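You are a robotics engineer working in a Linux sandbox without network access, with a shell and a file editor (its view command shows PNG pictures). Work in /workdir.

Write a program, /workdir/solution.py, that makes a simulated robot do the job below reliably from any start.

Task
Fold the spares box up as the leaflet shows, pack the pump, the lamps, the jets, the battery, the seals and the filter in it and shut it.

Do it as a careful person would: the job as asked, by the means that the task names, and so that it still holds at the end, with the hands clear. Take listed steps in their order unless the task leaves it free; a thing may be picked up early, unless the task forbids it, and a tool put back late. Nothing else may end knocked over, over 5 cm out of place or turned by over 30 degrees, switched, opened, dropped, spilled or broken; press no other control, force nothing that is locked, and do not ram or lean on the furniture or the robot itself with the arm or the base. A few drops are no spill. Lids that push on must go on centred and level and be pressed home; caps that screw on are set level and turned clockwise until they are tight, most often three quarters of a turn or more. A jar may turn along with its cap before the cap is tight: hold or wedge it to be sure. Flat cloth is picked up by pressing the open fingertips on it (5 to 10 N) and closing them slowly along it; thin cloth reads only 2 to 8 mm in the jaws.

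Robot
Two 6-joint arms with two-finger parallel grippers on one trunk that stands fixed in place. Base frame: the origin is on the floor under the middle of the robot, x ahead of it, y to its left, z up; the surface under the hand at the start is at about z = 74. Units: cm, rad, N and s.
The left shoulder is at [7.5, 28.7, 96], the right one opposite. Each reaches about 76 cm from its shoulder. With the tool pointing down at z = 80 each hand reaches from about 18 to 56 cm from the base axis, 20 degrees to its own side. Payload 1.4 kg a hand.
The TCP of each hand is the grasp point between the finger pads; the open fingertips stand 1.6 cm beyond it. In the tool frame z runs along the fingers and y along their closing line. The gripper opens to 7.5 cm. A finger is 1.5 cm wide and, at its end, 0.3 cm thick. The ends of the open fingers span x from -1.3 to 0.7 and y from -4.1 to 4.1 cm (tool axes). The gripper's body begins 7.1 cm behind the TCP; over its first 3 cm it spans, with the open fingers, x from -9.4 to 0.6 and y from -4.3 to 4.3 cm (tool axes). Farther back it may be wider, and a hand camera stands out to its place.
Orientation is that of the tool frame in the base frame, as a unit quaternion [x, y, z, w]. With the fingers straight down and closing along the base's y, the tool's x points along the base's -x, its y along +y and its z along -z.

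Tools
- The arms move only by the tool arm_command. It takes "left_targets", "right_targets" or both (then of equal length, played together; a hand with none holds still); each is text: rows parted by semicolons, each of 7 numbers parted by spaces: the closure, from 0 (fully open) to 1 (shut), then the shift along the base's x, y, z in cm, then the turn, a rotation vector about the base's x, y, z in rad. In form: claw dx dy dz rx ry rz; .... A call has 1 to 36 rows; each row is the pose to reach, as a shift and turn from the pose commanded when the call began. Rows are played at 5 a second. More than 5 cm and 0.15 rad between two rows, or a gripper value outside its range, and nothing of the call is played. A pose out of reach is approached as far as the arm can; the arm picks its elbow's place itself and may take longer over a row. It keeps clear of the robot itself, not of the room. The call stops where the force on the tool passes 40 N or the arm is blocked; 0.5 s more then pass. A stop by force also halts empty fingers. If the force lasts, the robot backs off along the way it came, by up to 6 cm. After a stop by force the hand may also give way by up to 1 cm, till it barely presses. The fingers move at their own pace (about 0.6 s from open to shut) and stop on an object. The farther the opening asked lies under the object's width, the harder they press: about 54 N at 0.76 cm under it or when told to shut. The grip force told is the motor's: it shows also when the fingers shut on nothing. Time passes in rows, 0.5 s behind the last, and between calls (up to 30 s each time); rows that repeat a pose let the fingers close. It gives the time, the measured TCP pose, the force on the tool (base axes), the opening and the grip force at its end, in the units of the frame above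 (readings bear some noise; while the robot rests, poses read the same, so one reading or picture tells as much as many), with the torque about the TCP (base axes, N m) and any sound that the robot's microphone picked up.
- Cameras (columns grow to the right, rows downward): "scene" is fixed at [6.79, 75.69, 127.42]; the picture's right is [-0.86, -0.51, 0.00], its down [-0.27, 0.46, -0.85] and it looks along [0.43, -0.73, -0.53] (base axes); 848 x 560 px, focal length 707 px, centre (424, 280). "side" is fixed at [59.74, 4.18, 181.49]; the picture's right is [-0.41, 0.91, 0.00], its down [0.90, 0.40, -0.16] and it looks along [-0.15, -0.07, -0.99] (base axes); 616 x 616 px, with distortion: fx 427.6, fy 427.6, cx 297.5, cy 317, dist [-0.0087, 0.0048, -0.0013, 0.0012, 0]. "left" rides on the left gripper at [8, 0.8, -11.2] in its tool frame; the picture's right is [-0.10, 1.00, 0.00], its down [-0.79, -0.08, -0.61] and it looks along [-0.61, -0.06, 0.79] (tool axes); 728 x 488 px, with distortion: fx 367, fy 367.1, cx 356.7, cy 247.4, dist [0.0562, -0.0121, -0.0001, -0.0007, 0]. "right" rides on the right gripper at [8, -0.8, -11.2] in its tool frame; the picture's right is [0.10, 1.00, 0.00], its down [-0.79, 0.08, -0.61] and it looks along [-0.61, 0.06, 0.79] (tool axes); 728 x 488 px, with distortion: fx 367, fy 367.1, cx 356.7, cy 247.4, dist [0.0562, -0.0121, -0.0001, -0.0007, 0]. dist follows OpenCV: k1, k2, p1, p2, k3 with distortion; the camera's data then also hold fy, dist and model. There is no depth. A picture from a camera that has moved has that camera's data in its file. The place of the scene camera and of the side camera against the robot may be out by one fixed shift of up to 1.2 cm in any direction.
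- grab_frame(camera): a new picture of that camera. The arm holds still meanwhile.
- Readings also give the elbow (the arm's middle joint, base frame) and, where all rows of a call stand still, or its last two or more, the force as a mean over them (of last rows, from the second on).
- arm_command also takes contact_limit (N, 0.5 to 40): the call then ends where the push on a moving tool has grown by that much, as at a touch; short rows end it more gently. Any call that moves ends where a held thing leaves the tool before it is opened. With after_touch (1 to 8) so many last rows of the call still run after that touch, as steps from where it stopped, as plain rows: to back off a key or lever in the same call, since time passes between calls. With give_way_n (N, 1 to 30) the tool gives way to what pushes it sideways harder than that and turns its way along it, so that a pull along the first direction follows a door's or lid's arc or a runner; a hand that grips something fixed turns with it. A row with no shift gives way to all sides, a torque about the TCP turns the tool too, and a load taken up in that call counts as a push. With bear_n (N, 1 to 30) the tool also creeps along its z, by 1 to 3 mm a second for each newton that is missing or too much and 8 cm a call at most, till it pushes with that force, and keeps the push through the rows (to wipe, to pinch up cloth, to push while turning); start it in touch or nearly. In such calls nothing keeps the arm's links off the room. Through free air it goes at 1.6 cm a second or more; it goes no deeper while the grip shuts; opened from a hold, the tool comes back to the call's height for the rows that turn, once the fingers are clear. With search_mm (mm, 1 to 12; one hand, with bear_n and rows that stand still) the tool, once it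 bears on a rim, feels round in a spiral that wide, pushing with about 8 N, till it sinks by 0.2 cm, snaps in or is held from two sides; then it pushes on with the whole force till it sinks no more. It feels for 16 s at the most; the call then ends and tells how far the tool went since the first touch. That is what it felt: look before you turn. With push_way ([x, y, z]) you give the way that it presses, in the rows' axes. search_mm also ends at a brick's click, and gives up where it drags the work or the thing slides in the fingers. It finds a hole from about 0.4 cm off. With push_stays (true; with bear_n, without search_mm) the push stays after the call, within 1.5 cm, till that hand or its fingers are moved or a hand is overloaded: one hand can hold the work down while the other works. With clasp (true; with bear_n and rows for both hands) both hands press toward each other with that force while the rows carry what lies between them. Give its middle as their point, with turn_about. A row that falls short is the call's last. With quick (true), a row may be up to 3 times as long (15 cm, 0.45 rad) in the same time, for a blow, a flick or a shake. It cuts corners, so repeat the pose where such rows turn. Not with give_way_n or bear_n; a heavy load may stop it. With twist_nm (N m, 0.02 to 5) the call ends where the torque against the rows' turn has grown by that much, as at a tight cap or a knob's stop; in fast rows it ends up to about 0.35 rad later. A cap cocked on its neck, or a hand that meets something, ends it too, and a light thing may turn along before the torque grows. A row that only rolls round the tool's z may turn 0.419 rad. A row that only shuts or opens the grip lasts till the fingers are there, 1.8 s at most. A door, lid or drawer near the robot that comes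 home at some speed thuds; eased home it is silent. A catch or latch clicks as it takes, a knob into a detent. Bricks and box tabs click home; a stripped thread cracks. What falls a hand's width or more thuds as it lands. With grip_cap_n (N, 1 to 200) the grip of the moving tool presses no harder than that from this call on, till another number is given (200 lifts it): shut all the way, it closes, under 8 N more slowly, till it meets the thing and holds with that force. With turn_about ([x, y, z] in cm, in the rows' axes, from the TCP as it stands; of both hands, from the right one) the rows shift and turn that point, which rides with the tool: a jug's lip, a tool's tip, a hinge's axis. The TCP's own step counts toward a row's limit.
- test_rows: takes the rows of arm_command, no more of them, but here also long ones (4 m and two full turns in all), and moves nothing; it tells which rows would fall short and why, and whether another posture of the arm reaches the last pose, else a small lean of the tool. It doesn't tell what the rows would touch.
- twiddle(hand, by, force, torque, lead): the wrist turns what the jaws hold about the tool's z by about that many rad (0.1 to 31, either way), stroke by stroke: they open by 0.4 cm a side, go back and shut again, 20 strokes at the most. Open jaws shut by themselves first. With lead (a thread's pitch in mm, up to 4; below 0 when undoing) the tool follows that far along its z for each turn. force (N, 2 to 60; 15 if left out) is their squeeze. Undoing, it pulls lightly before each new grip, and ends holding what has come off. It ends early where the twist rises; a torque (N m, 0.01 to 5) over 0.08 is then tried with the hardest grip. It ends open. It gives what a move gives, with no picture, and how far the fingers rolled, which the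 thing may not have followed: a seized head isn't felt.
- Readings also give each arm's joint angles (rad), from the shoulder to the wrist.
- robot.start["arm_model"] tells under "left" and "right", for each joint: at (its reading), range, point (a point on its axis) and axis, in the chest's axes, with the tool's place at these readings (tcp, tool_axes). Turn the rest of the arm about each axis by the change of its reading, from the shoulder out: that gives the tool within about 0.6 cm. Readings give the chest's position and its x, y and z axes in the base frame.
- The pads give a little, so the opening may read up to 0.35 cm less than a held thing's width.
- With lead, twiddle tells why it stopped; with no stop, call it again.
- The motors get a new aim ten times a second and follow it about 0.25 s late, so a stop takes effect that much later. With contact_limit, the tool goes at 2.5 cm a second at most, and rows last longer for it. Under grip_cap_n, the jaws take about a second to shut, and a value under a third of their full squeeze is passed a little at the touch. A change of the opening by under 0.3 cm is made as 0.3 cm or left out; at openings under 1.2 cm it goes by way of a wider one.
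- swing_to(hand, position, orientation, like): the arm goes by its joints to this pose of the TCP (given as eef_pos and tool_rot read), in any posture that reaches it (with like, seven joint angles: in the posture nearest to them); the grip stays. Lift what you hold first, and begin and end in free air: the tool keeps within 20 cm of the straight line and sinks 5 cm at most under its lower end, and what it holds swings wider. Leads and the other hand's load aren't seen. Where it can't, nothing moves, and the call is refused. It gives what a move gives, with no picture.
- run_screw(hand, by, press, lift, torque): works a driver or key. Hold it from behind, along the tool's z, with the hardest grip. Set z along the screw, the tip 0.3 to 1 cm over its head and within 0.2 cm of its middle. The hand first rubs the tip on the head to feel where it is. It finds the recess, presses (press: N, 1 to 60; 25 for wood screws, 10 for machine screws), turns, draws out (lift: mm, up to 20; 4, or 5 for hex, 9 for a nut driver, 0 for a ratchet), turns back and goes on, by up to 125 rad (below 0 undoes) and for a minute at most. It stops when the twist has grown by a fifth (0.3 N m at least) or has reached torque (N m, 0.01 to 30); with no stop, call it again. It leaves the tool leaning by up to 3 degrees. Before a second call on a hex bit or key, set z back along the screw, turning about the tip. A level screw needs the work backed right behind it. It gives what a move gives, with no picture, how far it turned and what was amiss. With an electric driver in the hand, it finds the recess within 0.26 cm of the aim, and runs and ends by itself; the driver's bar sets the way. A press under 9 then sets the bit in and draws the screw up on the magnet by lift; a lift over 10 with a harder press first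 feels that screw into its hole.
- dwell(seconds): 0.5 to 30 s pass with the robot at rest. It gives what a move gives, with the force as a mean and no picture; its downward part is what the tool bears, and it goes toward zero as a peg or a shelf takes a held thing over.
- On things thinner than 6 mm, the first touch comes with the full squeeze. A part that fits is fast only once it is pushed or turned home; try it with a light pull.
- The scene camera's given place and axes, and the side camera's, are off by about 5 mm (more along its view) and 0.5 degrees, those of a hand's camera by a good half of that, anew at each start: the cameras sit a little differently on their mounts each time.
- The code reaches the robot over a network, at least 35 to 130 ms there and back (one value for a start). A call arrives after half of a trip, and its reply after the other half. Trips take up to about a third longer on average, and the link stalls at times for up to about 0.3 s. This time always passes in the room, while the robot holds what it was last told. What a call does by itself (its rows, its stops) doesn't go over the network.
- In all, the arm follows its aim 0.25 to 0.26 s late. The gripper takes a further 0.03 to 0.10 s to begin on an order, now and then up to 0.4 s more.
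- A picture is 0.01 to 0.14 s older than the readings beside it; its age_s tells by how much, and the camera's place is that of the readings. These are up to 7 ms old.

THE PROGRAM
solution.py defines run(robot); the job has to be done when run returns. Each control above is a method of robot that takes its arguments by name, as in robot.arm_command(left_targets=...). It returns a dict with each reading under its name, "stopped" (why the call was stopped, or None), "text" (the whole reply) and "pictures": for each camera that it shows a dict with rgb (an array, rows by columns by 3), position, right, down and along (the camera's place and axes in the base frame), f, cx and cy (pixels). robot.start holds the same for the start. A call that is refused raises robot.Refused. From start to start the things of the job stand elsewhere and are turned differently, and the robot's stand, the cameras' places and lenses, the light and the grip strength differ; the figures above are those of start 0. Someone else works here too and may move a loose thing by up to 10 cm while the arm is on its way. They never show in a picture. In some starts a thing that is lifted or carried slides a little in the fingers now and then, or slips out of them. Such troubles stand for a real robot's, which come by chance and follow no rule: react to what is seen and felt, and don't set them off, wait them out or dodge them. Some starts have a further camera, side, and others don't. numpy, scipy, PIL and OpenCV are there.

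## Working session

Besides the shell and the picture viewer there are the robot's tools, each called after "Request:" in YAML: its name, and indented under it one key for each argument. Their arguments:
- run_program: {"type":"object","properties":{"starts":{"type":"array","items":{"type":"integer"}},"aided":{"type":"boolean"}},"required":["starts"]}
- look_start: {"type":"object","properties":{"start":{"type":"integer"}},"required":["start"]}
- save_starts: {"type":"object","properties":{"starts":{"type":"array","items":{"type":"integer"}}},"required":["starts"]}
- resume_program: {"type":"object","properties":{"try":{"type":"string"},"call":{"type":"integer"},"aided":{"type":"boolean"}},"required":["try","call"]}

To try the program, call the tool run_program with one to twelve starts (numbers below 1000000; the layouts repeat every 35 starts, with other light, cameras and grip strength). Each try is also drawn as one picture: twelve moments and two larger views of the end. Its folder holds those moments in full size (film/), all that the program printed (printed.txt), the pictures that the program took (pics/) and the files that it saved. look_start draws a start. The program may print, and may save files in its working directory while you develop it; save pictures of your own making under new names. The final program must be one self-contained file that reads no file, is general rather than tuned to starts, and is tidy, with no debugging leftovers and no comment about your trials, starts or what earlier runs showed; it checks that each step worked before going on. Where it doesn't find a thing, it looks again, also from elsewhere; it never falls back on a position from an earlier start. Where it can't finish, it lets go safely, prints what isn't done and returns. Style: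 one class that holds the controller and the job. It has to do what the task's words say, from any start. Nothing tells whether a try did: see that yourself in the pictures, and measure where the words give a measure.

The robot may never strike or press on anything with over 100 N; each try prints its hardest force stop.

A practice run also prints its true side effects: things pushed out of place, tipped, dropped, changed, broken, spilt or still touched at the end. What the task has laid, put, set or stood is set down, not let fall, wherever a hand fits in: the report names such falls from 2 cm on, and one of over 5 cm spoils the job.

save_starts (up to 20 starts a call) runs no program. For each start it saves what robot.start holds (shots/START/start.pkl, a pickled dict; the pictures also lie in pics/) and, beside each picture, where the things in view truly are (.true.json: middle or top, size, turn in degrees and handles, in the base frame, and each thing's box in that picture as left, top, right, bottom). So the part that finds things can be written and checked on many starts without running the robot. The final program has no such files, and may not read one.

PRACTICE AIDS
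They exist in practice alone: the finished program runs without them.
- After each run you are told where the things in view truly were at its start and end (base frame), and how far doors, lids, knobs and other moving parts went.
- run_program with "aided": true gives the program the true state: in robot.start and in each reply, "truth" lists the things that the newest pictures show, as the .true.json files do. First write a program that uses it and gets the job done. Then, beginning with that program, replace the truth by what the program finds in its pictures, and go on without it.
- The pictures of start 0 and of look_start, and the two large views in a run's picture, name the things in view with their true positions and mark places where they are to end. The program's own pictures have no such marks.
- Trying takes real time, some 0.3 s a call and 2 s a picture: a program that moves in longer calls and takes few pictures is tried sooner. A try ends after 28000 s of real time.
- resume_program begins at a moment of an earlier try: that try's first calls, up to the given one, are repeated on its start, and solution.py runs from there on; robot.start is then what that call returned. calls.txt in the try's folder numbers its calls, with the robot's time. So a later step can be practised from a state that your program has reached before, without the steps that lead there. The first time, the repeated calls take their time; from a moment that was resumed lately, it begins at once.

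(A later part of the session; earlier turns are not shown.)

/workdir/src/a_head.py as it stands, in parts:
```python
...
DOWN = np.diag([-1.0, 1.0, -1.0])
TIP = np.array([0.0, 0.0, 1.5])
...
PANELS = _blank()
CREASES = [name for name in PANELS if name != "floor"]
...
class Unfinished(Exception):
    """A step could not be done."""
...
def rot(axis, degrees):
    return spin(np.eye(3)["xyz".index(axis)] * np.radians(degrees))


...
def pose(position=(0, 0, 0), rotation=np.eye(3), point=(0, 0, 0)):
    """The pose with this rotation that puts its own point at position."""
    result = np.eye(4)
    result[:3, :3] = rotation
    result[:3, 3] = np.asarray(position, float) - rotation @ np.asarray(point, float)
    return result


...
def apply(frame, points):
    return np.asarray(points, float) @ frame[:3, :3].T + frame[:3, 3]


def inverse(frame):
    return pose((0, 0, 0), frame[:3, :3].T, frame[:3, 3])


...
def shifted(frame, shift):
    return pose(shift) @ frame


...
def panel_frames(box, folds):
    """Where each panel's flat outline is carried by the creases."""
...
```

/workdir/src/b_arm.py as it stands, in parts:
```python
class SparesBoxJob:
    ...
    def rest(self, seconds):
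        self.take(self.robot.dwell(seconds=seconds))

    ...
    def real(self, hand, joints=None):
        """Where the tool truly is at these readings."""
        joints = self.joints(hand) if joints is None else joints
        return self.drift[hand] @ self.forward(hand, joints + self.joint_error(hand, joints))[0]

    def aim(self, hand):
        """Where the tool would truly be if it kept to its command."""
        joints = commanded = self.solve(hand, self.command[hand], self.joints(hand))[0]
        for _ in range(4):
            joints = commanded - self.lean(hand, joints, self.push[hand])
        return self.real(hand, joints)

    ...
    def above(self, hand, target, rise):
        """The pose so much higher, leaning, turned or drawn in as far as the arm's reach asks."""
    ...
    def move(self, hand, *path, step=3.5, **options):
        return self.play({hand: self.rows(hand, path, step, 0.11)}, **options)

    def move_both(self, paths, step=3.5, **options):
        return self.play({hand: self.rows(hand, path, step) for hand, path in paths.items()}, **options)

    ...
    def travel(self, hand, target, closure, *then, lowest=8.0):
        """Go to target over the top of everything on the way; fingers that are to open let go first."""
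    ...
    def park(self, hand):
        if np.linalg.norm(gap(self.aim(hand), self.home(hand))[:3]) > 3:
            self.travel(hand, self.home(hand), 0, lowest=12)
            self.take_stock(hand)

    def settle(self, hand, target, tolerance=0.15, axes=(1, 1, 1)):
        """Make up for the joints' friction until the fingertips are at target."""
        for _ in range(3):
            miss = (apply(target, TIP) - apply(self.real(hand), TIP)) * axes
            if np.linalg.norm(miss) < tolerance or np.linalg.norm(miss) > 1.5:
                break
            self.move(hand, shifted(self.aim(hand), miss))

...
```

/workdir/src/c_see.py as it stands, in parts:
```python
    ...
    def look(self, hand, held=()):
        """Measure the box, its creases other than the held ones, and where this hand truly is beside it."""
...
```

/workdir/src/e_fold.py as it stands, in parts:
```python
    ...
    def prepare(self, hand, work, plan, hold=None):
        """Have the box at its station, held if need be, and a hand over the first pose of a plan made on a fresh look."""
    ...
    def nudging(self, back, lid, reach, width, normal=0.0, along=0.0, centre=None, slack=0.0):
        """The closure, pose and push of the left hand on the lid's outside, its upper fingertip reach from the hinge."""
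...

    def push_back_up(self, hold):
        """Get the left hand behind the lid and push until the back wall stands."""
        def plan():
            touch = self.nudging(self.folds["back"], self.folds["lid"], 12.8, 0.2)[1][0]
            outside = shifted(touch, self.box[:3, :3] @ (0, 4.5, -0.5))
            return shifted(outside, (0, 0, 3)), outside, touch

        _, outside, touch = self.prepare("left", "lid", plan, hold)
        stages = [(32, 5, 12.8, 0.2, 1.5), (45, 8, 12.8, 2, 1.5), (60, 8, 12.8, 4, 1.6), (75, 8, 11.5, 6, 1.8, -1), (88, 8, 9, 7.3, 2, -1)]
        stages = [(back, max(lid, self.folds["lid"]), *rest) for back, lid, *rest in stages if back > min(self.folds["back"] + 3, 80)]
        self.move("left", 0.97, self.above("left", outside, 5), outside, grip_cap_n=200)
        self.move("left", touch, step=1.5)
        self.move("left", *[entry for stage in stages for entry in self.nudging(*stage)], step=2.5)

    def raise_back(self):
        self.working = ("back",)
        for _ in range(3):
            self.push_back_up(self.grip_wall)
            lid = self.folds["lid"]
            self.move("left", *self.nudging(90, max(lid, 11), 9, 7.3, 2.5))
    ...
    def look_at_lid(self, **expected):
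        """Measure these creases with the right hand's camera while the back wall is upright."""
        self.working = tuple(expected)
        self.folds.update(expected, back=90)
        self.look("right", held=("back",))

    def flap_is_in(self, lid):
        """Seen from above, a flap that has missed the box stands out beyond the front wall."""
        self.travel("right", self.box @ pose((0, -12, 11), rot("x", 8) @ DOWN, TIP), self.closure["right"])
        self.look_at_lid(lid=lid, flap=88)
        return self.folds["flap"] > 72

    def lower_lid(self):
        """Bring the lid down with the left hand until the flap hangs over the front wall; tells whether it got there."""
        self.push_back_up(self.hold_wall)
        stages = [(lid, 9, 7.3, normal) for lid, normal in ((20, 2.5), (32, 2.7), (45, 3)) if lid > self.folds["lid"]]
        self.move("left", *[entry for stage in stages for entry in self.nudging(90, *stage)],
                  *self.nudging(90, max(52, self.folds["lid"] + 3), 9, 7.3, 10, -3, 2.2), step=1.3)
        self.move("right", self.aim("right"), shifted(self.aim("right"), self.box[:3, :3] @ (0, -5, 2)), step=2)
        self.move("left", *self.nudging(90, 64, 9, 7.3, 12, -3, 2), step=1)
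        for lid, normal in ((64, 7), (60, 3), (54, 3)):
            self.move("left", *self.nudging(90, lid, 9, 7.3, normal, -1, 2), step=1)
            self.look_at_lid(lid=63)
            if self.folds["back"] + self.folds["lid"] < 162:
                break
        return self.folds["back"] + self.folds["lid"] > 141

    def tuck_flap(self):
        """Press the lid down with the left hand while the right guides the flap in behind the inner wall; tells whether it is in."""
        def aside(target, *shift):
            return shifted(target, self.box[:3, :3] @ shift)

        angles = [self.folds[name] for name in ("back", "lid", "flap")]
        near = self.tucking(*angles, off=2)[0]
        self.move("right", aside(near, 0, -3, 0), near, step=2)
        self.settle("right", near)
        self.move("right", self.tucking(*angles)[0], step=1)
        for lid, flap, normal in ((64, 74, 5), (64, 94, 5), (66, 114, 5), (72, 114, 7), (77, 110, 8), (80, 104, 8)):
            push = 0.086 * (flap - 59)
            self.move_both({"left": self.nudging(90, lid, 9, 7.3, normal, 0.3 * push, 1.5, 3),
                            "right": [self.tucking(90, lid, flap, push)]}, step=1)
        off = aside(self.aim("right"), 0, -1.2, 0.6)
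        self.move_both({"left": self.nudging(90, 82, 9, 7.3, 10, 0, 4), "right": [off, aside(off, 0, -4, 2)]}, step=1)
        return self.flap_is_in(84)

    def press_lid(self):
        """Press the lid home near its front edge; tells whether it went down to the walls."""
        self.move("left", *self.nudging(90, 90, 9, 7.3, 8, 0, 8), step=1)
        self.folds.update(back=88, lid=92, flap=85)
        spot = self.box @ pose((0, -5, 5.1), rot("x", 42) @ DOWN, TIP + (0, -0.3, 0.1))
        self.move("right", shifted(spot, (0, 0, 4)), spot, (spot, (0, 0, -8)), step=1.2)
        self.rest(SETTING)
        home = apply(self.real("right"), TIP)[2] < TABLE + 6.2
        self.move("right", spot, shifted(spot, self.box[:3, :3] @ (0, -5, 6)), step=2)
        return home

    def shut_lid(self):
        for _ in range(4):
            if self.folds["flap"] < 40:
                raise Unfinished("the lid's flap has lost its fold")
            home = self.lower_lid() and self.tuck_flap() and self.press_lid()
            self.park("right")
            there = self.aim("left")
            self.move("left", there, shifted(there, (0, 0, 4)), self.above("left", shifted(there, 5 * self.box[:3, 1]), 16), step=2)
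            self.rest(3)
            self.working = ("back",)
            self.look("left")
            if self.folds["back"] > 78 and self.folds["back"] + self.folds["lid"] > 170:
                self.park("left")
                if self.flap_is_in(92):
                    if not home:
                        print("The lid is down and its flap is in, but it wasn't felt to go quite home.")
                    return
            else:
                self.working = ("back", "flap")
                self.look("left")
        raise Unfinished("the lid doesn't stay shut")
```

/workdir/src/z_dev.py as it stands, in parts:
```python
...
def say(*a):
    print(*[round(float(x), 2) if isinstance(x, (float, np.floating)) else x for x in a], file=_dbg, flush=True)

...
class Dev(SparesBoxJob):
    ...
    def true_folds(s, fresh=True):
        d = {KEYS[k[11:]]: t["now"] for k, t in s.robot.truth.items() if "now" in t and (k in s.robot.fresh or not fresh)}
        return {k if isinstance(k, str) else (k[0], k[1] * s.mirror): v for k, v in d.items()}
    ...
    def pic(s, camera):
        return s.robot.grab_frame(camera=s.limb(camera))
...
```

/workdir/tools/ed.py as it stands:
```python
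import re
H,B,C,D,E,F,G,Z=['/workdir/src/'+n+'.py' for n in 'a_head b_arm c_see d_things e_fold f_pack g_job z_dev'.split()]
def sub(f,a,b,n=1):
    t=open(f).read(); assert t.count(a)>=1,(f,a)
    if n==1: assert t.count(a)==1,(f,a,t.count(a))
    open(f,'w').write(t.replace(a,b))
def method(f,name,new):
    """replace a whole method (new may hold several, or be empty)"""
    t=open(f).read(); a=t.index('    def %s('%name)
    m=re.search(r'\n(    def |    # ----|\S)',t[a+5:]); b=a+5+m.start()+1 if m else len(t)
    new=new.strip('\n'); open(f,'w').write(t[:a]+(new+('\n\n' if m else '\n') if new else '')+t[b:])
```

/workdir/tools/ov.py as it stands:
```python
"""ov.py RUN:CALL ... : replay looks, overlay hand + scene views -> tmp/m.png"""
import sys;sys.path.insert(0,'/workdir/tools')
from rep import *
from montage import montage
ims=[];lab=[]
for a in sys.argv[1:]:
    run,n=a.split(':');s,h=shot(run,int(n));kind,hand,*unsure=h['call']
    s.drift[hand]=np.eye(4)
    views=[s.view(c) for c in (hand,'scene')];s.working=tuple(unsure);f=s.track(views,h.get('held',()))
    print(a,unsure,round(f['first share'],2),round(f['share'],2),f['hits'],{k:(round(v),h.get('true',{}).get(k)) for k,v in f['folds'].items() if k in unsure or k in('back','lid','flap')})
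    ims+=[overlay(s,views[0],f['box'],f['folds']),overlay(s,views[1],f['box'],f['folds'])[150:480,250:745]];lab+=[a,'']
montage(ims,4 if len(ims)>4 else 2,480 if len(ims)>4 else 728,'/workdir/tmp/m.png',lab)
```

Request:
resume_program:
  try: "runs/102_start14"
  call: 686
  aided: true

```text
start 14: the program ran to its end; ended at 1208 s after 57 calls; force stops 0; side effects: spares box lid is still touched; picture: runs/106_start14/film.png
truly, at the start (base frame, cm): spares box middle [45.7, -4.0, 74.1], turned 15.0 degrees; pump middle [52.8, 29.7, 75.0], turned -47.0 degrees; spares box inside top [45.6, -3.8, 74.3], turned 15.0 degrees; lamps middle [68.7, 38.9, 74.8], turned 93.0 degrees; jets middle [70.9, 29.8, 74.9], turned -110.0 degrees; battery middle [53.7, -37.9, 75.0], turned -178.0 degrees; seals middle [34.4, -34.3, 74.8], turned -135.0 degrees; filter middle [43.7, -43.4, 75.0], turned 138.0 degrees; spares box left front ear middle [36.0, -17.6, 74.1], turned to -0.0 degrees (shut 90.0, open 0.0); spares box left side middle [33.2, -7.2, 74.1], turned to 0.0 degrees (shut 90.0, open 0.0); spares box front wall middle [48.4, -14.5, 74.1], turned to -0.0 degrees (shut 90.0, open 0.0); spares box left back ear middle [30.6, 3.2, 74.1], turned to 0.0 degrees (shut 90.0, open 0.0); spares box wall top middle [49.1, -17.3, 74.1], turned to -0.0 degrees (shut 90.0, open 0.0); spares box inner wall middle [49.9, -20.2, 74.1], turned to -0.0 degrees (shut 90.0, open 0.0); spares box lid flap middle [37.9, 26.0, 74.1], turned to 0.0 degrees (shut 90.0, open 0.0); spares box back wall middle [42.9, 6.5, 74.1], turned to -0.0 degrees (shut 90.0, open 0.0)
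truly, at the end (base frame, cm): spares box middle [38.8, -0.8, 75.4], turned -5.0 degrees; pump middle [33.6, 1.3, 76.8], turned -3.0 degrees; spares box inside top [38.8, -0.6, 75.6], turned -5.0 degrees; lamps middle [38.9, 2.9, 77.0], turned 85.0 degrees; jets middle [45.7, -0.4, 76.6], turned 100.0 degrees; battery middle [33.4, -3.9, 76.0], turned -93.0 degrees; seals middle [39.2, -4.4, 75.8], turned -95.0 degrees; filter middle [44.4, -5.4, 76.0], turned -95.0 degrees; spares box lid middle [39.1, 2.2, 87.0], turned to 55.3 degrees (shut 90.0, open 0.0); spares box wall top middle [38.1, -9.3, 79.5], turned to 84.2 degrees (shut 90.0, open 0.0); spares box front wall middle [38.1, -9.2, 76.8], turned to 89.5 degrees (shut 90.0, open 0.0); spares box inner wall middle [38.2, -8.6, 77.0], turned to 95.0 degrees (shut 90.0, open 0.0); spares box lid flap middle [38.4, -5.6, 91.5], turned to 56.8 degrees (shut 90.0, open 0.0); spares box right lid wing middle [48.8, -0.2, 85.7], turned to 85.3 degrees (shut 90.0, open 0.0); spares box left lid wing middle [29.1, 1.4, 85.7], turned to 85.5 degrees (shut 90.0, open 0.0); spares box back wall middle [39.5, 7.6, 79.3], turned to 74.4 degrees (shut 90.0, open 0.0)
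truly, parts that move: spares box left front ear turns from 90 (shut) to 0 (open) degrees: -0 at the start, -0 to 89.6 on the way, 89.6 at the end; spares box left side turns from 90 (shut) to 0 (open) degrees: 0 at the start, 0 to 89.6 on the way, 89.6 at the end; spares box front wall turns from 90 (shut) to 0 (open) degrees: -0 at the start, -0 to 90.5 on the way, 89.5 at the end; spares box left back ear turns from 90 (shut) to 0 (open) degrees: 0 at the start, 0 to 88.7 on the way, 88.7 at the end; spares box wall top turns from 90 (shut) to 0 (open) degrees: -0 at the start, -0 to 84.2 on the way, 84.2 at the end; spares box inner wall turns from 90 (shut) to 0 (open) degrees: -0 at the start, -0 to 95.4 on the way, 95 at the end; spares box lid flap turns from 90 (shut) to 0 (open) degrees: 0 at the start, 0 to 78.3 on the way, 56.8 at the end; spares box back wall turns from 90 (shut) to 0 (open) degrees: -0 at the start, -0 to 90.5 on the way, 74.4 at the end
~~~~~~~^^
  File "solution.py", line 2148, in lower_lid
    super().lower_lid(); 1/0
                         ~^~
ZeroDivisionError: division by zero
```

```bash
cd /workdir; cat runs/106_start14/dbg.txt | sed 's/top=90(8.) //; s/inner=90(9.) //; s/front=.*//' | cut -c1-130 | head -50
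```

```text
  686 look r (39.3,-0.4,-4) sh 0.96,0.82/164 dr -0.0,-0.2,0.0 err 0.7,-0.4,-0.1 lid=65(63) 
  698 look r (39.3,-0.6,-4) sh 0.85,0.82/189 dr 0.1,0.1,0.1 err 0.7,-0.6,-0.2 lid=84(83) flap=71(57) 
  703 look l (39.2,-0.6,-4) sh 0.70,0.71/235 dr -0.1,-0.3,0.2 err 0.6,-0.6,-0.0 back=50(51) lid=51(50) flap=70(57) 
  705 look l (39.2,-0.6,-4) sh 0.78,0.82/264 dr -0.1,-0.3,0.1 err 0.6,-0.6,0.0 back=50(51) lid=51(50) flap=57(57) 
 707 t=1173 lower_lid
 707 t=1173 push_back_up
  709 look r (39.2,-0.5,-4) sh 0.91,0.86/221 dr -0.1,-0.5,0.3 err 0.6,-0.5,-0.0 back=50 lid=52(50) flap=49(57) 
  715 look l (39.2,-0.6,-4) sh 0.96,0.90/204 dr 0.0,-0.2,0.1 err 0.6,-0.6,0.1 back=50 lid=52(50) flap=55(57) 
    719 push_back_up:1634 l 0.3,14.1,16.2 lag -0.3,-0.1,-0.1 F 1,-0,1 w 0.18 | lid=50 flap=57 
    721 push_back_up:1635 l 0.1,9.6,16.4 lag -0.1,-0.1,0.2 F -1,-0,-0 w 0.18 | lid=50 flap=57 
    723 push_back_up:1636 l 0.2,7.8,15.5 lag -0.2,0.2,-0.3 F 0,-0,-0 w 3.99 | lid=53 flap=57 
    724 part l 0.2,7.8,15.5 lag -0.2,0.2,-0.3 F 0,-0,-0 w 3.99 | lid=53 flap=57 
    724 part r -0.1,-7.6,5.7 lag 0.1,0.1,0.2 F 1,1,13 w 0.0 | lid=53 flap=57 
    726 push_back_up:1636 l 0.1,6.1,13.9 lag -0.1,-0.9,-1.6 F 0,6,7 w 5.97 | lid=60 flap=57 back=61 
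    727 part l 0.1,6.1,13.9 lag -0.1,-0.9,-1.6 F 0,6,7 w 5.97 | lid=60 flap=57 back=62 
    727 part r -0.1,-7.6,5.7 lag 0.1,0.1,0.2 F -2,-1,13 w 0.0 | lid=60 flap=57 back=62 
    729 push_back_up:1636 l 0.1,5.4,13.6 lag -0.1,-0.8,-4.6 F -3,13,16 w 7.29 | lid=60 flap=57 back=63 
    731 lower_lid:1681 l 0.2,3.5,14.2 lag -0.2,0.6,-5.5 F -4,16,23 w 7.32 | lid=59 flap=57 back=65 
    733 lower_lid:1683 r -0.1,-12.5,7.7 lag 0.1,0.0,0.2 F -1,0,-1 w 0.09 | lid=58 flap=57 back=68 
    735 lower_lid:1684 l 0.2,1.6,14.6 lag -0.3,2.0,-6.6 F -3,13,26 w 7.32 | lid=57 flap=57 back=69 
    737 lower_lid:1686 l 0.3,1.4,14.7 lag -0.3,2.1,-6.7 F -3,12,25 w 7.32 | lid=56 flap=57 back=70 
    weak fit 0.32 68
    weak fit 0.49 135
  737 look r (39.5,-1.8,-6) sh 0.58,0.49/135 dr 0.2,-0.6,-0.2 err 0.7,-1.0,-0.6 back=90(74) lid=42(55) 
Traceback (most recent call last):
  File "solution.py", line 2165, in run
    s.exp()
    ~~~~~^^
  File "solution.py", line 2160, in exp
    s.shut_lid()
    ~~~~~~~~~~^^
  File "solution.py", line 1725, in shut_lid
    home = self.lower_lid() and self.tuck_flap() and self.press_lid()
           ~~~~~~~~~~~~~~^^
  File "solution.py", line 2148, in lower_lid
    super().lower_lid(); 1/0
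                         ~^~
ZeroDivisionError: division by zero
```

```bash
cd /workdir; sed -n 14,46p src/a_head.py | cut -c1-200; cat > tmp/w1.py <<'EOF'
import sys;sys.path.insert(0,'/workdir/tools')
from rep import *
f0=dict.fromkeys(CREASES,90.0)
for back in (50,55,60,65,70,75,80,85,90):
    for lid in np.arange(0,100,1.):
        fr=panel_frames(np.eye(4),{**f0,'back':back,'lid':lid})
        o=np.array(PANELS[('wing',1)][3],float);o=np.vstack([a+np.linspace(0,1,40)[:,None]*(b-a) for a,b in zip(o,np.roll(o,-1,0))])
        p=apply(fr[('wing',1)],np.c_[o,np.full(len(o),.15)])
        hit=(abs(p[:,1]-7.83)<0.15)&(p[:,2]<5.2)
        if hit.any(): break
    print(back,lid)
EOF
python3 tmp/w1.py; python3 tools/ov.py 106.14:698
```

```text
from scipy.spatial import ConvexHull
from scipy.spatial.transform import Rotation

HANDS = ("left", "right")
OTHER = {"left": "right", "right": "left"}
JOINTS = [0, 1, 3, 4, 5, 6]
STIFFNESS = np.array([8000, 8000, 8000, 1000, 1000, 1000.0])  # N cm / rad
TABLE = 74.0
TABLE_LENGTH = 120.0
CARD = 0.3
OPENING = 7.5
DOWN = np.diag([-1.0, 1.0, -1.0])
TIP = np.array([0.0, 0.0, 1.5])
SET = 0.63  # the share of a fold, beyond its first 8 degrees, that a crease keeps
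SETTING = 5.0  # seconds for which a fold is held
LEANS = (0, 12, 24, 35, 43)
FRONT_GRIP = 3.2  # X of the right hand on the front wall, which leaves room for the left hand beside it
# work: how far the middle of the box should stand from the table's front edge, its least and greatest x, its heading
STATIONS = {
    "far side": (3, 39.0, 40.0, -5),
    "near side": (13, 39.5, 47.0, -5),
    "front": (8, 40.2, 43.0, -5),
    "back ear": (8, 38.0, 41.5, -5),
    "far wing": (6, 39.0, 41.0, -5),
    "near wing": (10.5, 39.5, 45.0, -5),
    "near wing's swing": (10, 43.0, 45.0, 20),
    "lid": (8, 39.0, 42.0, -5),
}
# the shapes in which a box is sought that has moved while one of these creases was worked
GUESSES = {
    "front": [{"front": 10, "top": 0, "inner": 0}, {"front": 88, "top": 88, "inner": 88}],
    "back": [{"back": 0, "lid": 0}, {"back": 45, "lid": 22}, {"back": 88, "lid": 88}],
}
50 69.0
55 65.0
60 62.0
65 58.0
70 55.0
75 55.0
80 57.0
85 69.0
90 99.0
106.14:698 ['lid', 'flap'] 0.85 0.82 189 {'back': (90, 90.5), 'lid': (84, 82.9), 'flap': (71, 57.3)}
```

View /workdir/tmp/m.png

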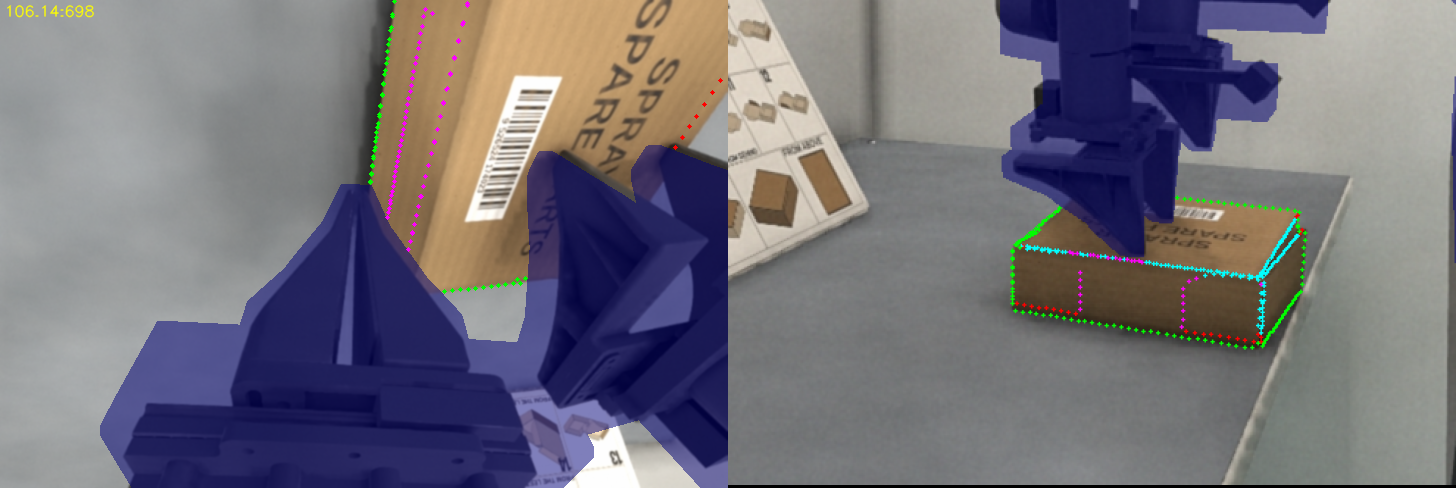

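```bash
cd /workdir; python3 - <<'EOF'
import sys;sys.path.insert(0,'/workdir/tools')
from ed import *
method(E,'flap_is_in','''    def flap_is_in(self, lid):
        """A flap that has missed the box shows its free edge in front of the front wall."""
        self.travel("right", self.box @ pose((0, -13.7, 7), rot("x", 42) @ DOWN, TIP), self.closure["right"])
        self.look_at_lid(lid=lid, flap=90)
        return self.folds["flap"] > 79
''')
sub(E,'''        """Press the lid home near its front edge; tells whether it went down to the walls."""
''','''        """Press the lid home near its front edge; tells whether it went down to the walls."""
        self.move("right", shifted(self.aim("right"), (0, 0, 2)))
''')
method(E,'push_back_up','''    def push_back_up(self, hold):
        """Get the left hand behind the lid and push until the back wall stands.

        A lid that is bent already is pushed next to its hinge: bent farther, it would set its wings down on the ears."""
        def plan():
            touch = self.nudging(self.folds["back"], self.folds["lid"], 2.2 if bent else 12.8, 0.2)[1][0]
            outside = shifted(touch, self.box[:3, :3] @ (0, 4.5, 0.5 if bent else -0.5))
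            return shifted(outside, (0, 0, 3)), outside, touch

        bent = self.folds["lid"] > 30
        _, outside, touch = self.prepare("left", "lid", plan, hold)
        stages = [(32, 5, 12.8, 0.2, 1.5), (45, 8, 12.8, 2, 1.5), (60, 8, 12.8, 4, 1.6), (75, 8, 11.5, 6, 1.8, -1), (88, 8, 9, 7.3, 2, -1)]
        if bent:
            stages = [(65, 0, 2.0, 0.2, 2), (78, 0, 1.9, 0.2, 3), (90, 0, 1.9, 0.2, 4, -1), (90, 0, 5.5, 3.8, 4, -1, 1.7), (90, 0, 9, 7.3, 4, -1, 1.7)]
        stages = [(back, max(lid, self.folds["lid"]), *rest) for back, lid, *rest in stages if back > min(self.folds["back"] + 3, 80)]
        self.move("left", 0.97, self.above("left", outside, 5), outside, grip_cap_n=200)
        self.move("left", touch, step=1.5)
        self.move("left", *[entry for stage in stages for entry in self.nudging(*stage)], step=1.5 if bent else 2.5)
''')
EOF
cat > exp/z3.py <<'EOF'
class Exp(Dev):
    verbose = ("push_back_up", "lower_lid", "tuck_flap")
    short = 0
    def tucking(s, back, lid, flap, normal=0.0, off=0.0):
        flap = min(flap, 84) if s.short else flap
        return super().tucking(back, lid, flap, min(normal, 0.086 * max(0, flap - 59)), off)
    def lower_lid(s):
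        s.tries += 1
        s.short = s.tries == 1
        if s.tries == 1:
            s.look_at_lid(lid=63); return True
        if s.tries == 3: 1/0
        return super().lower_lid()
    tries = 0
    def exp(s):
        s.eye = "scene"
        s.shut_lid()
EOF
python3 tools/build.py exp/z3.py 102.14:@686
```

```text
resume runs/102_start14 call 686
2168 lines
```

Request:
resume_program:
  try: "runs/102_start14"
  call: 686
  aided: true

```text
start 14: the program ran to its end; ended at 1252 s after 97 calls; force stops 0; side effects: none; picture: runs/107_start14/film.png
truly, at the start (base frame, cm): spares box middle [45.7, -4.0, 74.1], turned 15.0 degrees; pump middle [52.8, 29.7, 75.0], turned -47.0 degrees; spares box inside top [45.6, -3.8, 74.3], turned 15.0 degrees; lamps middle [68.7, 38.9, 74.8], turned 93.0 degrees; jets middle [70.9, 29.8, 74.9], turned -110.0 degrees; battery middle [53.7, -37.9, 75.0], turned -178.0 degrees; seals middle [34.4, -34.3, 74.8], turned -135.0 degrees; filter middle [43.7, -43.4, 75.0], turned 138.0 degrees; spares box left front ear middle [36.0, -17.6, 74.1], turned to -0.0 degrees (shut 90.0, open 0.0); spares box left side middle [33.2, -7.2, 74.1], turned to 0.0 degrees (shut 90.0, open 0.0); spares box front wall middle [48.4, -14.5, 74.1], turned to -0.0 degrees (shut 90.0, open 0.0); spares box left back ear middle [30.6, 3.2, 74.1], turned to 0.0 degrees (shut 90.0, open 0.0); spares box wall top middle [49.1, -17.3, 74.1], turned to -0.0 degrees (shut 90.0, open 0.0); spares box inner wall middle [49.9, -20.2, 74.1], turned to -0.0 degrees (shut 90.0, open 0.0); spares box lid flap middle [37.9, 26.0, 74.1], turned to 0.0 degrees (shut 90.0, open 0.0); spares box back wall middle [42.9, 6.5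, 74.1], turned to -0.0 degrees (shut 90.0, open 0.0)
truly, at the end (base frame, cm): spares box middle [38.6, -0.1, 74.1], turned -4.0 degrees; spares box inside top [38.6, 0.1, 74.3], turned -4.0 degrees; spares box wall top middle [38.0, -7.9, 79.5], turned to 83.9 degrees (shut 90.0, open 0.0); spares box front wall middle [38.0, -8.3, 76.8], turned to 89.5 degrees (shut 90.0, open 0.0); spares box inner wall middle [38.1, -7.5, 76.9], turned to 95.3 degrees (shut 90.0, open 0.0); spares box lid flap middle [38.1, -7.1, 76.6], turned to 85.1 degrees (shut 90.0, open 0.0); spares box lid middle [38.7, 0.6, 79.1], turned to 94.7 degrees (shut 90.0, open 0.0); spares box right side middle [48.7, -0.8, 76.8], turned to 89.7 degrees (shut 90.0, open 0.0); spares box right lid wing middle [48.4, -0.3, 77.1], turned to 88.1 degrees (shut 90.0, open 0.0); spares box left side middle [28.5, 0.6, 76.8], turned to 89.7 degrees (shut 90.0, open 0.0); spares box left lid wing middle [28.9, 1.1, 77.1], turned to 88.7 degrees (shut 90.0, open 0.0); spares box back wall middle [39.2, 8.2, 76.8], turned to 87.7 degrees (shut 90.0, open 0.0)
truly, parts that move: spares box left front ear turns from 90 (shut) to 0 (open) degrees: -0 at the start, -0 to 90 on the way, 90 at the end; spares box left side turns from 90 (shut) to 0 (open) degrees: 0 at the start, 0 to 89.7 on the way, 89.7 at the end; spares box front wall turns from 90 (shut) to 0 (open) degrees: -0 at the start, -0 to 90.5 on the way, 89.5 at the end; spares box left back ear turns from 90 (shut) to 0 (open) degrees: 0 at the start, 0 to 90.1 on the way, 89.4 at the end; spares box wall top turns from 90 (shut) to 0 (open) degrees: -0 at the start, -0 to 84.2 on the way, 83.9 at the end; spares box inner wall turns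 from 90 (shut) to 0 (open) degrees: -0 at the start, -0 to 95.5 on the way, 95.3 at the end; spares box lid flap turns from 90 (shut) to 0 (open) degrees: 0 at the start, 0 to 98.5 on the way, 85.1 at the end; spares box back wall turns from 90 (shut) to 0 (open) degrees: -0 at the start, -0 to 90.5 on the way, 87.7 at the end
 ~~~~~~~~~~~~~~^^
  File "solution.py", line 2153, in lower_lid
    if s.tries == 3: 1/0
                     ~^~
ZeroDivisionError: division by zero
```

```bash
cd /workdir; cat runs/107_start14/dbg.txt | grep -v "tuck_flap:.* l " | sed 's/top=90(8.) //; s/inner=90(9.) //; s/front=.*//' | cut -c1-130 | tail -n +11 | head -50
```

```text
  708 look r (39.3,-0.5,-4) sh 0.85,0.82/193 dr 0.1,-0.4,0.1 err 0.7,-0.5,-0.2 lid=84(83) flap=65(58) 
  713 look l (39.2,-0.5,-4) sh 0.78,0.83/268 dr -0.1,-0.3,0.1 err 0.6,-0.5,0.0 back=50(51) lid=50(49) 
  715 look l (39.2,-0.6,-4) sh 0.79,0.83/266 dr -0.1,-0.3,0.1 err 0.6,-0.6,0.0 back=50(51) lid=50(49) flap=57(57) 
 717 t=1172 lower_lid
 717 t=1172 push_back_up
  720 look r (39.2,-0.5,-4) sh 0.88,0.84/217 dr -0.1,-0.5,0.3 err 0.6,-0.5,0.0 back=50 lid=52(49) flap=49(57) 
  726 look l (39.2,-0.5,-4) sh 1.00,0.91/174 dr 0.1,-0.1,0.0 err 0.6,-0.5,0.1 back=50 lid=51(49) flap=56(57) 
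    730 push_back_up:1639 l 0.3,16.2,6.9 lag -0.3,-0.0,-0.2 F -1,0,0 w 0.18 | lid=49 back=51 
    732 push_back_up:1640 l 0.3,11.7,6.2 lag -0.3,-0.1,-0.1 F 1,1,2 w 0.18 | lid=49 back=51 
    734 push_back_up:1641 l -0.1,4.5,8.5 lag 0.1,-0.2,0.4 F -3,4,3 w 7.26 | lid=62 flap=57 back=90 
    736 lower_lid:1686 l -0.1,4.4,8.1 lag 0.1,-0.3,0.6 F -3,5,10 w 7.23 | lid=64 flap=57 back=90 
    738 lower_lid:1688 r -0.0,-12.6,7.7 lag -0.0,0.0,0.1 F -1,0,0 w 0.09 | lid=65 flap=57 back=90 
    740 lower_lid:1689 l -0.0,4.0,7.5 lag 0.0,-0.4,0.5 F -1,3,11 w 7.23 | lid=81 flap=57 back=90 
    742 lower_lid:1691 l -0.0,3.9,7.6 lag 0.0,-0.3,0.4 F -1,3,6 w 7.26 | lid=80 flap=57 back=90 
  742 look r (39.3,-0.5,-4) sh 0.88,0.81/193 dr -0.1,-0.5,0.3 err 0.7,-0.5,-0.1 lid=81(80) 
    746 lower_lid:1691 l 0.0,4.1,8.0 lag -0.0,-0.3,0.3 F 1,2,3 w 7.26 | lid=67 flap=57 back=90 
  746 look r (39.3,-0.5,-4) sh 0.98,0.83/166 dr 0.0,-0.2,0.1 err 0.7,-0.5,-0.2 lid=68(67) 
    750 tuck_flap:1704 r 0.0,-10.1,11.2 lag -0.0,0.1,0.0 F -0,-1,0 w 0.09 | lid=67 flap=57 back=90 
    752 tuck_flap:1706 r 0.3,-9.0,9.9 lag -0.3,0.0,-0.4 F -1,0,0 w 0.09 | lid=66 flap=57 back=90 
    754 tuck_flap:1709 r 0.1,-8.6,9.6 lag -0.1,0.4,0.1 F 1,-1,0 w 0.09 | lid=67 flap=59 back=90 
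    756 tuck_flap:1709 r 0.0,-7.7,8.7 lag -0.0,0.3,0.1 F 0,-2,1 w 0.09 | lid=67 flap=79 back=90 
    758 tuck_flap:1709 r 0.1,-6.6,8.4 lag -0.1,0.2,-0.4 F -2,-7,4 w 0.06 | lid=75 flap=92 back=88 
    760 tuck_flap:1709 r 0.2,-6.6,7.0 lag -0.2,0.0,-0.5 F -0,-5,0 w 0.06 | lid=81 flap=97 back=86 
    762 tuck_flap:1709 r 0.2,-6.7,5.7 lag -0.2,-0.2,-0.5 F 0,-5,2 w 0.06 | lid=85 flap=98 back=87 
    764 tuck_flap:1709 r 0.2,-6.7,5.7 lag -0.2,-0.5,-1.3 F -0,-3,4 w 0.03 | lid=85 flap=98 back=87 
    766 tuck_flap:1712 r -0.1,-12.2,6.8 lag 0.1,-0.2,0.2 F -0,-1,0 w 0.09 | lid=86 flap=92 back=87 
  767 look r (39.3,-0.5,-4) sh 0.81,0.81/191 dr -0.2,-0.4,0.6 err 0.7,-0.4,-0.2 lid=84(86) flap=90(92) 
  777 look l (39.3,-0.6,-4) sh 0.86,0.86/290 dr -0.2,-0.1,0.2 err 0.7,-0.5,-0.4 back=86(88) lid=93(95) 
  781 look r (39.3,-0.5,-4) sh 0.90,0.84/287 dr -0.3,-0.6,0.6 err 0.7,-0.4,-0.3 lid=93(95) flap=69(85) 
Traceback (most recent call last):
  File "solution.py", line 2163, in run
    s.exp()
    ~~~~~^^
  File "solution.py", line 2158, in exp
    s.shut_lid()
    ~~~~~~~~~~^^
  File "solution.py", line 1731, in shut_lid
    home = self.lower_lid() and self.tuck_flap() and self.press_lid()
           ~~~~~~~~~~~~~~^^
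  File "solution.py", line 2153, in lower_lid
    if s.tries == 3: 1/0
                     ~^~
ZeroDivisionError: division by zero
```

```bash
cd /workdir; cat > exp/z4.py <<'EOF'
class Exp(Dev):
    def state_line(s):
        s.pic("right"); t = s.true_folds(False); back = inverse(s.box)
        at = apply(back @ s.real("right"), TIP); F = back[:3, :3] @ s.reading["left_contact_force"]
        return f"{t['back']:.0f}/{t['lid']:.0f}/{t['flap']:.0f} ({at[1]:.1f},{at[2]:.1f}) L{F[1]:.0f},{F[2]:.0f}"
    def variant(s, normal, reach, lid, along=0.3, up=0.6, pace=1):
        def left(push): return s.nudging(90, lid, reach, 7.3, normal, along * push, 1.5, 3)
        s.move("left", *s.nudging(90, lid - 4, reach, 7.3, 2, 0, 1.5, 3), step=1)
        s.move("left", *left(0), step=1)
        s.look_at_lid(lid=lid)
        angles = [s.folds[name] for name in ("back", "lid", "flap")]
        near = s.tucking(*angles, off=2)[0]
        s.move("right", near, step=2); s.settle("right", near)
        s.move("right", s.tucking(*angles)[0], step=1)
        out = [s.state_line()]
        for flap in (76, 90, 102, 114):
            push = 0.086 * (flap - 59)
            s.move_both({"left": left(push), "right": [s.tucking(90, lid, flap, push)]}, step=pace)
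            out.append(s.state_line())
        say("V", normal, reach, lid, along, "|", " | ".join(out))
        s.move_both({"left": s.nudging(90, lid - 4, reach, 7.3, 2, 0, 1.5, 3), "right": [s.tucking(90, 60, 80)[0], shifted(near, s.box[:3, :3] @ (0, -2.5, -2))]}, step=1.5)
    def exp(s):
        s.variant(3, 9, 62)
        s.variant(5, 8.3, 62)
        s.variant(3, 9, 62, along=0)
        s.variant(5, 8.3, 62, along=-0.5)
        s.variant(7, 8.0, 62, along=0)
        s.variant(5, 9, 64)
EOF
python3 tools/build.py exp/z4.py 102.14:@686
```

```text
resume runs/102_start14 call 686
2179 lines
```

Request:
resume_program:
  try: "runs/102_start14"
  call: 686
  aided: true

```text
start 14: the program ran to its end; ended at 1223 s after 102 calls; force stops 0; side effects: spares box lid is still touched; picture: runs/108_start14/film.png
truly, at the start (base frame, cm): spares box middle [45.7, -4.0, 74.1], turned 15.0 degrees; pump middle [52.8, 29.7, 75.0], turned -47.0 degrees; spares box inside top [45.6, -3.8, 74.3], turned 15.0 degrees; lamps middle [68.7, 38.9, 74.8], turned 93.0 degrees; jets middle [70.9, 29.8, 74.9], turned -110.0 degrees; battery middle [53.7, -37.9, 75.0], turned -178.0 degrees; seals middle [34.4, -34.3, 74.8], turned -135.0 degrees; filter middle [43.7, -43.4, 75.0], turned 138.0 degrees; spares box left front ear middle [36.0, -17.6, 74.1], turned to -0.0 degrees (shut 90.0, open 0.0); spares box left side middle [33.2, -7.2, 74.1], turned to 0.0 degrees (shut 90.0, open 0.0); spares box front wall middle [48.4, -14.5, 74.1], turned to -0.0 degrees (shut 90.0, open 0.0); spares box left back ear middle [30.6, 3.2, 74.1], turned to 0.0 degrees (shut 90.0, open 0.0); spares box wall top middle [49.1, -17.3, 74.1], turned to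 -0.0 degrees (shut 90.0, open 0.0); spares box inner wall middle [49.9, -20.2, 74.1], turned to -0.0 degrees (shut 90.0, open 0.0); spares box lid flap middle [37.9, 26.0, 74.1], turned to 0.0 degrees (shut 90.0, open 0.0); spares box back wall middle [42.9, 6.5, 74.1], turned to -0.0 degrees (shut 90.0, open 0.0)
truly, at the end (base frame, cm): spares box middle [38.6, 0.0, 74.1], turned -4.0 degrees; spares box inside top [38.6, 0.2, 74.3], turned -4.0 degrees; lamps middle [38.7, 3.9, 75.1], turned 86.0 degrees; jets middle [44.8, 4.2, 75.2], turned 87.0 degrees; battery middle [33.3, -2.1, 75.3], turned -94.0 degrees; seals middle [39.1, -3.4, 75.1], turned -95.0 degrees; filter middle [44.2, -4.1, 75.3], turned -94.0 degrees; spares box lid middle [38.7, 1.7, 82.8], turned to 68.1 degrees (shut 90.0, open 0.0); spares box lid flap middle [38.1, -7.0, 84.9], turned to 59.7 degrees (shut 90.0, open 0.0); spares box back wall middle [39.2, 8.4, 76.8], turned to 85.8 degrees (shut 90.0, open 0.0); spares box wall top middle [38.1, -7.8, 79.5], turned to 84.2 degrees (shut 90.0, open 0.0); spares box front wall middle [38.0, -8.1, 76.8], turned to 89.5 degrees (shut 90.0, open 0.0); spares box inner wall middle [38.1, -7.4, 76.9], turned to 95.0 degrees (shut 90.0, open 0.0); spares box left back ear middle [31.9, 8.4, 76.8], turned to 89.3 degrees (shut 90.0, open 0.0); spares box right lid wing middle [48.4, -0.2, 81.1], turned to 88.2 degrees (shut 90.0, open 0.0); spares box left lid wing middle [28.9, 1.2, 81.1], turned to 89.2 degrees (shut 90.0, open 0.0)
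truly, parts that move: spares box left front ear turns from 90 (shut) to 0 (open) degrees: -0 at the start, -0 to -0 on the way, -0 at the end; spares box left side turns from 90 (shut) to 0 (open) degrees: 0 at the start, 0 to 89.6 on the way, 89.6 at the end; spares box front wall turns from 90 (shut) to 0 (open) degrees: -0 at the start, -0 to 89.5 on the way, 89.5 at the end; spares box left back ear turns from 90 (shut) to 0 (open) degrees: 0 at the start, 0 to 89.9 on the way, 89.3 at the end; spares box wall top turns from 90 (shut) to 0 (open) degrees: -0 at the start, -0 to 84.2 on the way, 84.2 at the end; spares box inner wall turns from 90 (shut) to 0 (open) degrees: -0 at the start, -0 to 95 on the way, 95 at the end; spares box lid flap turns from 90 (shut) to 0 (open) degrees: 0 at the start, 0 to 100.8 on the way, 59.7 at the end; spares box back wall turns from 90 (shut) to 0 (open) degrees: -0 at the start, -0 to 90.5 on the way, 85.8 at the end
```

```bash
cd /workdir; cat runs/108_start14/dbg.txt | sed 's/top=90(8.) //; s/inner=90(9.) //; s/front=.*//' | cut -c1-230 
```

```text
  688 look r (39.3,-0.5,-4) sh 0.96,0.82/165 dr 0.2,-0.3,0.2 err 0.7,-0.5,-0.1 lid=60(59) 
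V 3 9 62 0.3 | 90/59/59 (-8.2,12.0) L1,2 | 90/64/66 (-8.2,10.2) L1,1 | 88/67/77 (-7.7,9.3) L0,0 | 88/66/91 (-6.9,9.1) L2,3 | 85/70/101 (-5.9,9.4) L3,2
  706 look r (39.3,-0.4,-4) sh 1.00,0.84/172 dr 0.1,-0.2,-0.3 err 0.7,-0.4,-0.4 lid=64(67) 
V 5 8.3 62 0.3 | 86/67/60 (-8.7,11.1) L0,4 | 87/67/60 (-8.2,10.1) L1,4 | 87/68/69 (-7.8,9.2) L1,4 | 87/67/84 (-7.0,9.1) L2,6 | 86/70/96 (-6.1,9.3) L2,5
  723 look r (39.3,-0.5,-4) sh 0.98,0.83/173 dr -0.1,-0.2,-0.0 err 0.7,-0.5,-0.2 lid=59(60) 
V 3 9 62 0 | 88/60/60 (-8.2,12.6) L1,3 | 86/66/63 (-8.2,10.2) L-0,1 | 86/67/75 (-7.6,9.5) L1,1 | 86/66/86 (-6.9,9.2) L2,4 | 84/68/98 (-5.9,9.4) L1,2
  740 look r (39.3,-0.4,-4) sh 0.79,0.79/165 dr 0.2,0.0,-0.7 err 0.7,-0.4,-0.4 lid=64(67) 
V 5 8.3 62 -0.5 | 86/67/60 (-8.6,10.8) L-0,3 | 86/67/60 (-8.1,10.0) L1,5 | 85/69/64 (-7.5,9.5) L-0,4 | 85/69/75 (-6.8,9.2) L0,6 | 84/67/91 (-5.9,9.3) L2,9
  757 look r (39.3,-0.4,-4) sh 0.84,0.79/155 dr 0.0,-0.1,-0.3 err 0.7,-0.4,-0.3 lid=68(70) 
V 7 8.0 62 0 | 87/70/60 (-9.0,10.0) L1,4 | 87/70/60 (-8.3,9.8) L1,6 | 87/71/62 (-7.6,9.2) L1,4 | 86/72/72 (-7.0,9.1) L1,6 | 85/72/89 (-6.3,9.0) L2,10
  774 look r (39.3,-0.5,-4) sh 0.96,0.83/170 dr -0.3,-0.1,-0.1 err 0.7,-0.6,-0.2 lid=63(62) 
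V 5 9 64 0.3 | 90/62/60 (-8.6,11.4) L1,3 | 90/64/63 (-8.4,9.6) L2,3 | 90/66/75 (-7.9,8.8) L2,3 | 90/64/88 (-7.2,8.6) L1,5 | 87/70/98 (-6.1,8.8) L3,4
```

```bash
cd /workdir; python3 - <<'EOF'
import sys;sys.path.insert(0,'/workdir/tools')
from ed import *
s=open(E).read()
i=s.index("    def flap_is_in");j=s.index("    def lower_lid");open(E,'w').write(s[:i]+s[j:])
sub(E,'''        for lid, normal in ((64, 7), (60, 3), (54, 3)):
            self.move("left", *self.nudging(90, lid, 9, 7.3, normal, -1, 2), step=1)
            self.look_at_lid(lid=63)
            if self.folds["back"] + self.folds["lid"] < 162:
                break
        return self.folds["back"] + self.folds["lid"] > 141
''','''        for lid, normal in ((65, 3.5), (60, 2.5)):
            self.move("left", *self.nudging(90, lid, 9, 7.3, normal, 0, 1.5, 3), step=1)
            self.look_at_lid(lid=62)
            if self.folds["lid"] < 70:
                break
        return 52 < self.folds["lid"]
''')
sub(E,'''((64, 74, 5), (64, 94, 5), (66, 114, 5), (72, 114, 7), (77, 110, 8), (80, 104, 8))''','''((65, 76, 3), (66, 96, 3), (68, 118, 3.5), (73, 118, 5), (77, 114, 7), (80, 108, 8))''')
sub(E,'''        return self.flap_is_in(84)
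''','''        self.look_at_lid(lid=84, flap=90)
        return self.folds["flap"] > 79
''')
method(E,'shut_lid','''    def shut_lid(self):
        for _ in range(4):
            if self.folds["flap"] < 40:
                raise Unfinished("the lid's flap has lost its fold")
            tucked = self.lower_lid() and self.tuck_flap()
            home = tucked and self.press_lid()
            self.park("right")
            there = self.aim("left")
            self.move("left", there, shifted(there, (0, 0, 4)), self.above("left", shifted(there, 5 * self.box[:3, 1]), 16), step=2)
            self.rest(3)
            self.working = ("back",)
            self.look("left")
            if self.folds["back"] + self.folds["lid"] < 150:
                self.working = ("back", "flap")
                self.look("left")
            elif tucked and self.folds["back"] > 78 and self.folds["back"] + self.folds["lid"] > 170:
                if not home:
                    print("The lid is down, but something under it keeps it from going quite home.")
                return
        raise Unfinished("the lid doesn't stay shut")
''')
EOF
cat > exp/z3.py <<'EOF'
class Exp(Dev):
    verbose = ("tuck_flap",)
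    def press_lid(s):
        if s.tries > 1: return super().press_lid()
        s.move("left", *s.nudging(90, 60, 9, 7.3, 1, 0, 1.5, 3), step=1)
        return False
    def lower_lid(s):
        s.tries += 1
        if s.tries == 1:
            s.move("left", *s.nudging(90, 65, 9, 7.3, 3.5, 0, 1.5, 3), step=1)
            s.look_at_lid(lid=62); return True
        if s.tries == 3: 1/0
        return super().lower_lid()
    def tuck_flap(s):
        return super().tuck_flap() and s.tries > 1
    tries = 0
    def exp(s):
        s.eye = "right"
        s.shut_lid()
EOF
python3 tools/build.py exp/z3.py 102.14:@686
```

```text
resume runs/102_start14 call 686
2164 lines
```

Request:
resume_program:
  try: "runs/102_start14"
  call: 686
  aided: true

```text
start 14: the program ran to its end; ended at 1231 s after 80 calls; force stops 0; side effects: none; picture: runs/109_start14/film.png
truly, at the start (base frame, cm): spares box middle [45.7, -4.0, 74.1], turned 15.0 degrees; pump middle [52.8, 29.7, 75.0], turned -47.0 degrees; spares box inside top [45.6, -3.8, 74.3], turned 15.0 degrees; lamps middle [68.7, 38.9, 74.8], turned 93.0 degrees; jets middle [70.9, 29.8, 74.9], turned -110.0 degrees; battery middle [53.7, -37.9, 75.0], turned -178.0 degrees; seals middle [34.4, -34.3, 74.8], turned -135.0 degrees; filter middle [43.7, -43.4, 75.0], turned 138.0 degrees; spares box left front ear middle [36.0, -17.6, 74.1], turned to -0.0 degrees (shut 90.0, open 0.0); spares box left side middle [33.2, -7.2, 74.1], turned to 0.0 degrees (shut 90.0, open 0.0); spares box front wall middle [48.4, -14.5, 74.1], turned to -0.0 degrees (shut 90.0, open 0.0); spares box left back ear middle [30.6, 3.2, 74.1], turned to 0.0 degrees (shut 90.0, open 0.0); spares box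 wall top middle [49.1, -17.3, 74.1], turned to -0.0 degrees (shut 90.0, open 0.0); spares box inner wall middle [49.9, -20.2, 74.1], turned to -0.0 degrees (shut 90.0, open 0.0); spares box lid flap middle [37.9, 26.0, 74.1], turned to 0.0 degrees (shut 90.0, open 0.0); spares box back wall middle [42.9, 6.5, 74.1], turned to -0.0 degrees (shut 90.0, open 0.0)
truly, at the end (base frame, cm): spares box middle [38.4, -3.0, 74.1], turned -5.0 degrees; spares box lid middle [38.5, -2.3, 79.1], turned to 94.6 degrees (shut 90.0, open 0.0); spares box back wall middle [39.1, 5.2, 76.8], turned to 87.8 degrees (shut 90.0, open 0.0); spares box left lid wing middle [28.8, -1.7, 77.1], turned to 88.7 degrees (shut 90.0, open 0.0); spares box left side middle [28.3, -2.1, 76.8], turned to 89.7 degrees (shut 90.0, open 0.0); spares box wall top middle [37.8, -10.8, 79.5], turned to 86.7 degrees (shut 90.0, open 0.0); spares box right lid wing middle [48.2, -3.4, 77.1], turned to 88.3 degrees (shut 90.0, open 0.0); spares box right side middle [48.6, -3.9, 76.8], turned to 89.7 degrees (shut 90.0, open 0.0); spares box lid flap middle [37.8, -10.0, 76.6], turned to 85.2 degrees (shut 90.0, open 0.0); spares box inner wall middle [37.8, -10.4, 76.9], turned to 92.5 degrees (shut 90.0, open 0.0); spares box left front ear middle [30.6, -10.2, 76.8], turned to 89.6 degrees (shut 90.0, open 0.0); spares box front wall middle [37.7, -11.2, 76.8], turned to 89.5 degrees (shut 90.0, open 0.0)
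truly, parts that move: spares box left front ear turns from 90 (shut) to 0 (open) degrees: -0 at the start, -0 to 89.6 on the way, 89.6 at the end; spares box left side turns from 90 (shut) to 0 (open) degrees: 0 at the start, 0 to 89.7 on the way, 89.7 at the end; spares box front wall turns from 90 (shut) to 0 (open) degrees: -0 at the start, -0 to 89.5 on the way, 89.5 at the end; spares box left back ear turns from 90 (shut) to 0 (open) degrees: 0 at the start, 0 to 90 on the way, 90 at the end; spares box wall top turns from 90 (shut) to 0 (open) degrees: -0 at the start, -0 to 87 on the way, 86.7 at the end; spares box inner wall turns from 90 (shut) to 0 (open) degrees: -0 at the start, -0 to 95 on the way, 92.5 at the end; spares box lid flap turns from 90 (shut) to 0 (open) degrees: 0 at the start, 0 to 111.6 on the way, 85.2 at the end; spares box back wall turns from 90 (shut) to 0 (open) degrees: -0 at the start, -0 to 90.5 on the way, 87.8 at the end
solution.py", line 1725, in shut_lid
    raise Unfinished("the lid's flap has lost its fold")
<run_path>.Unfinished: the lid's flap has lost its fold
```

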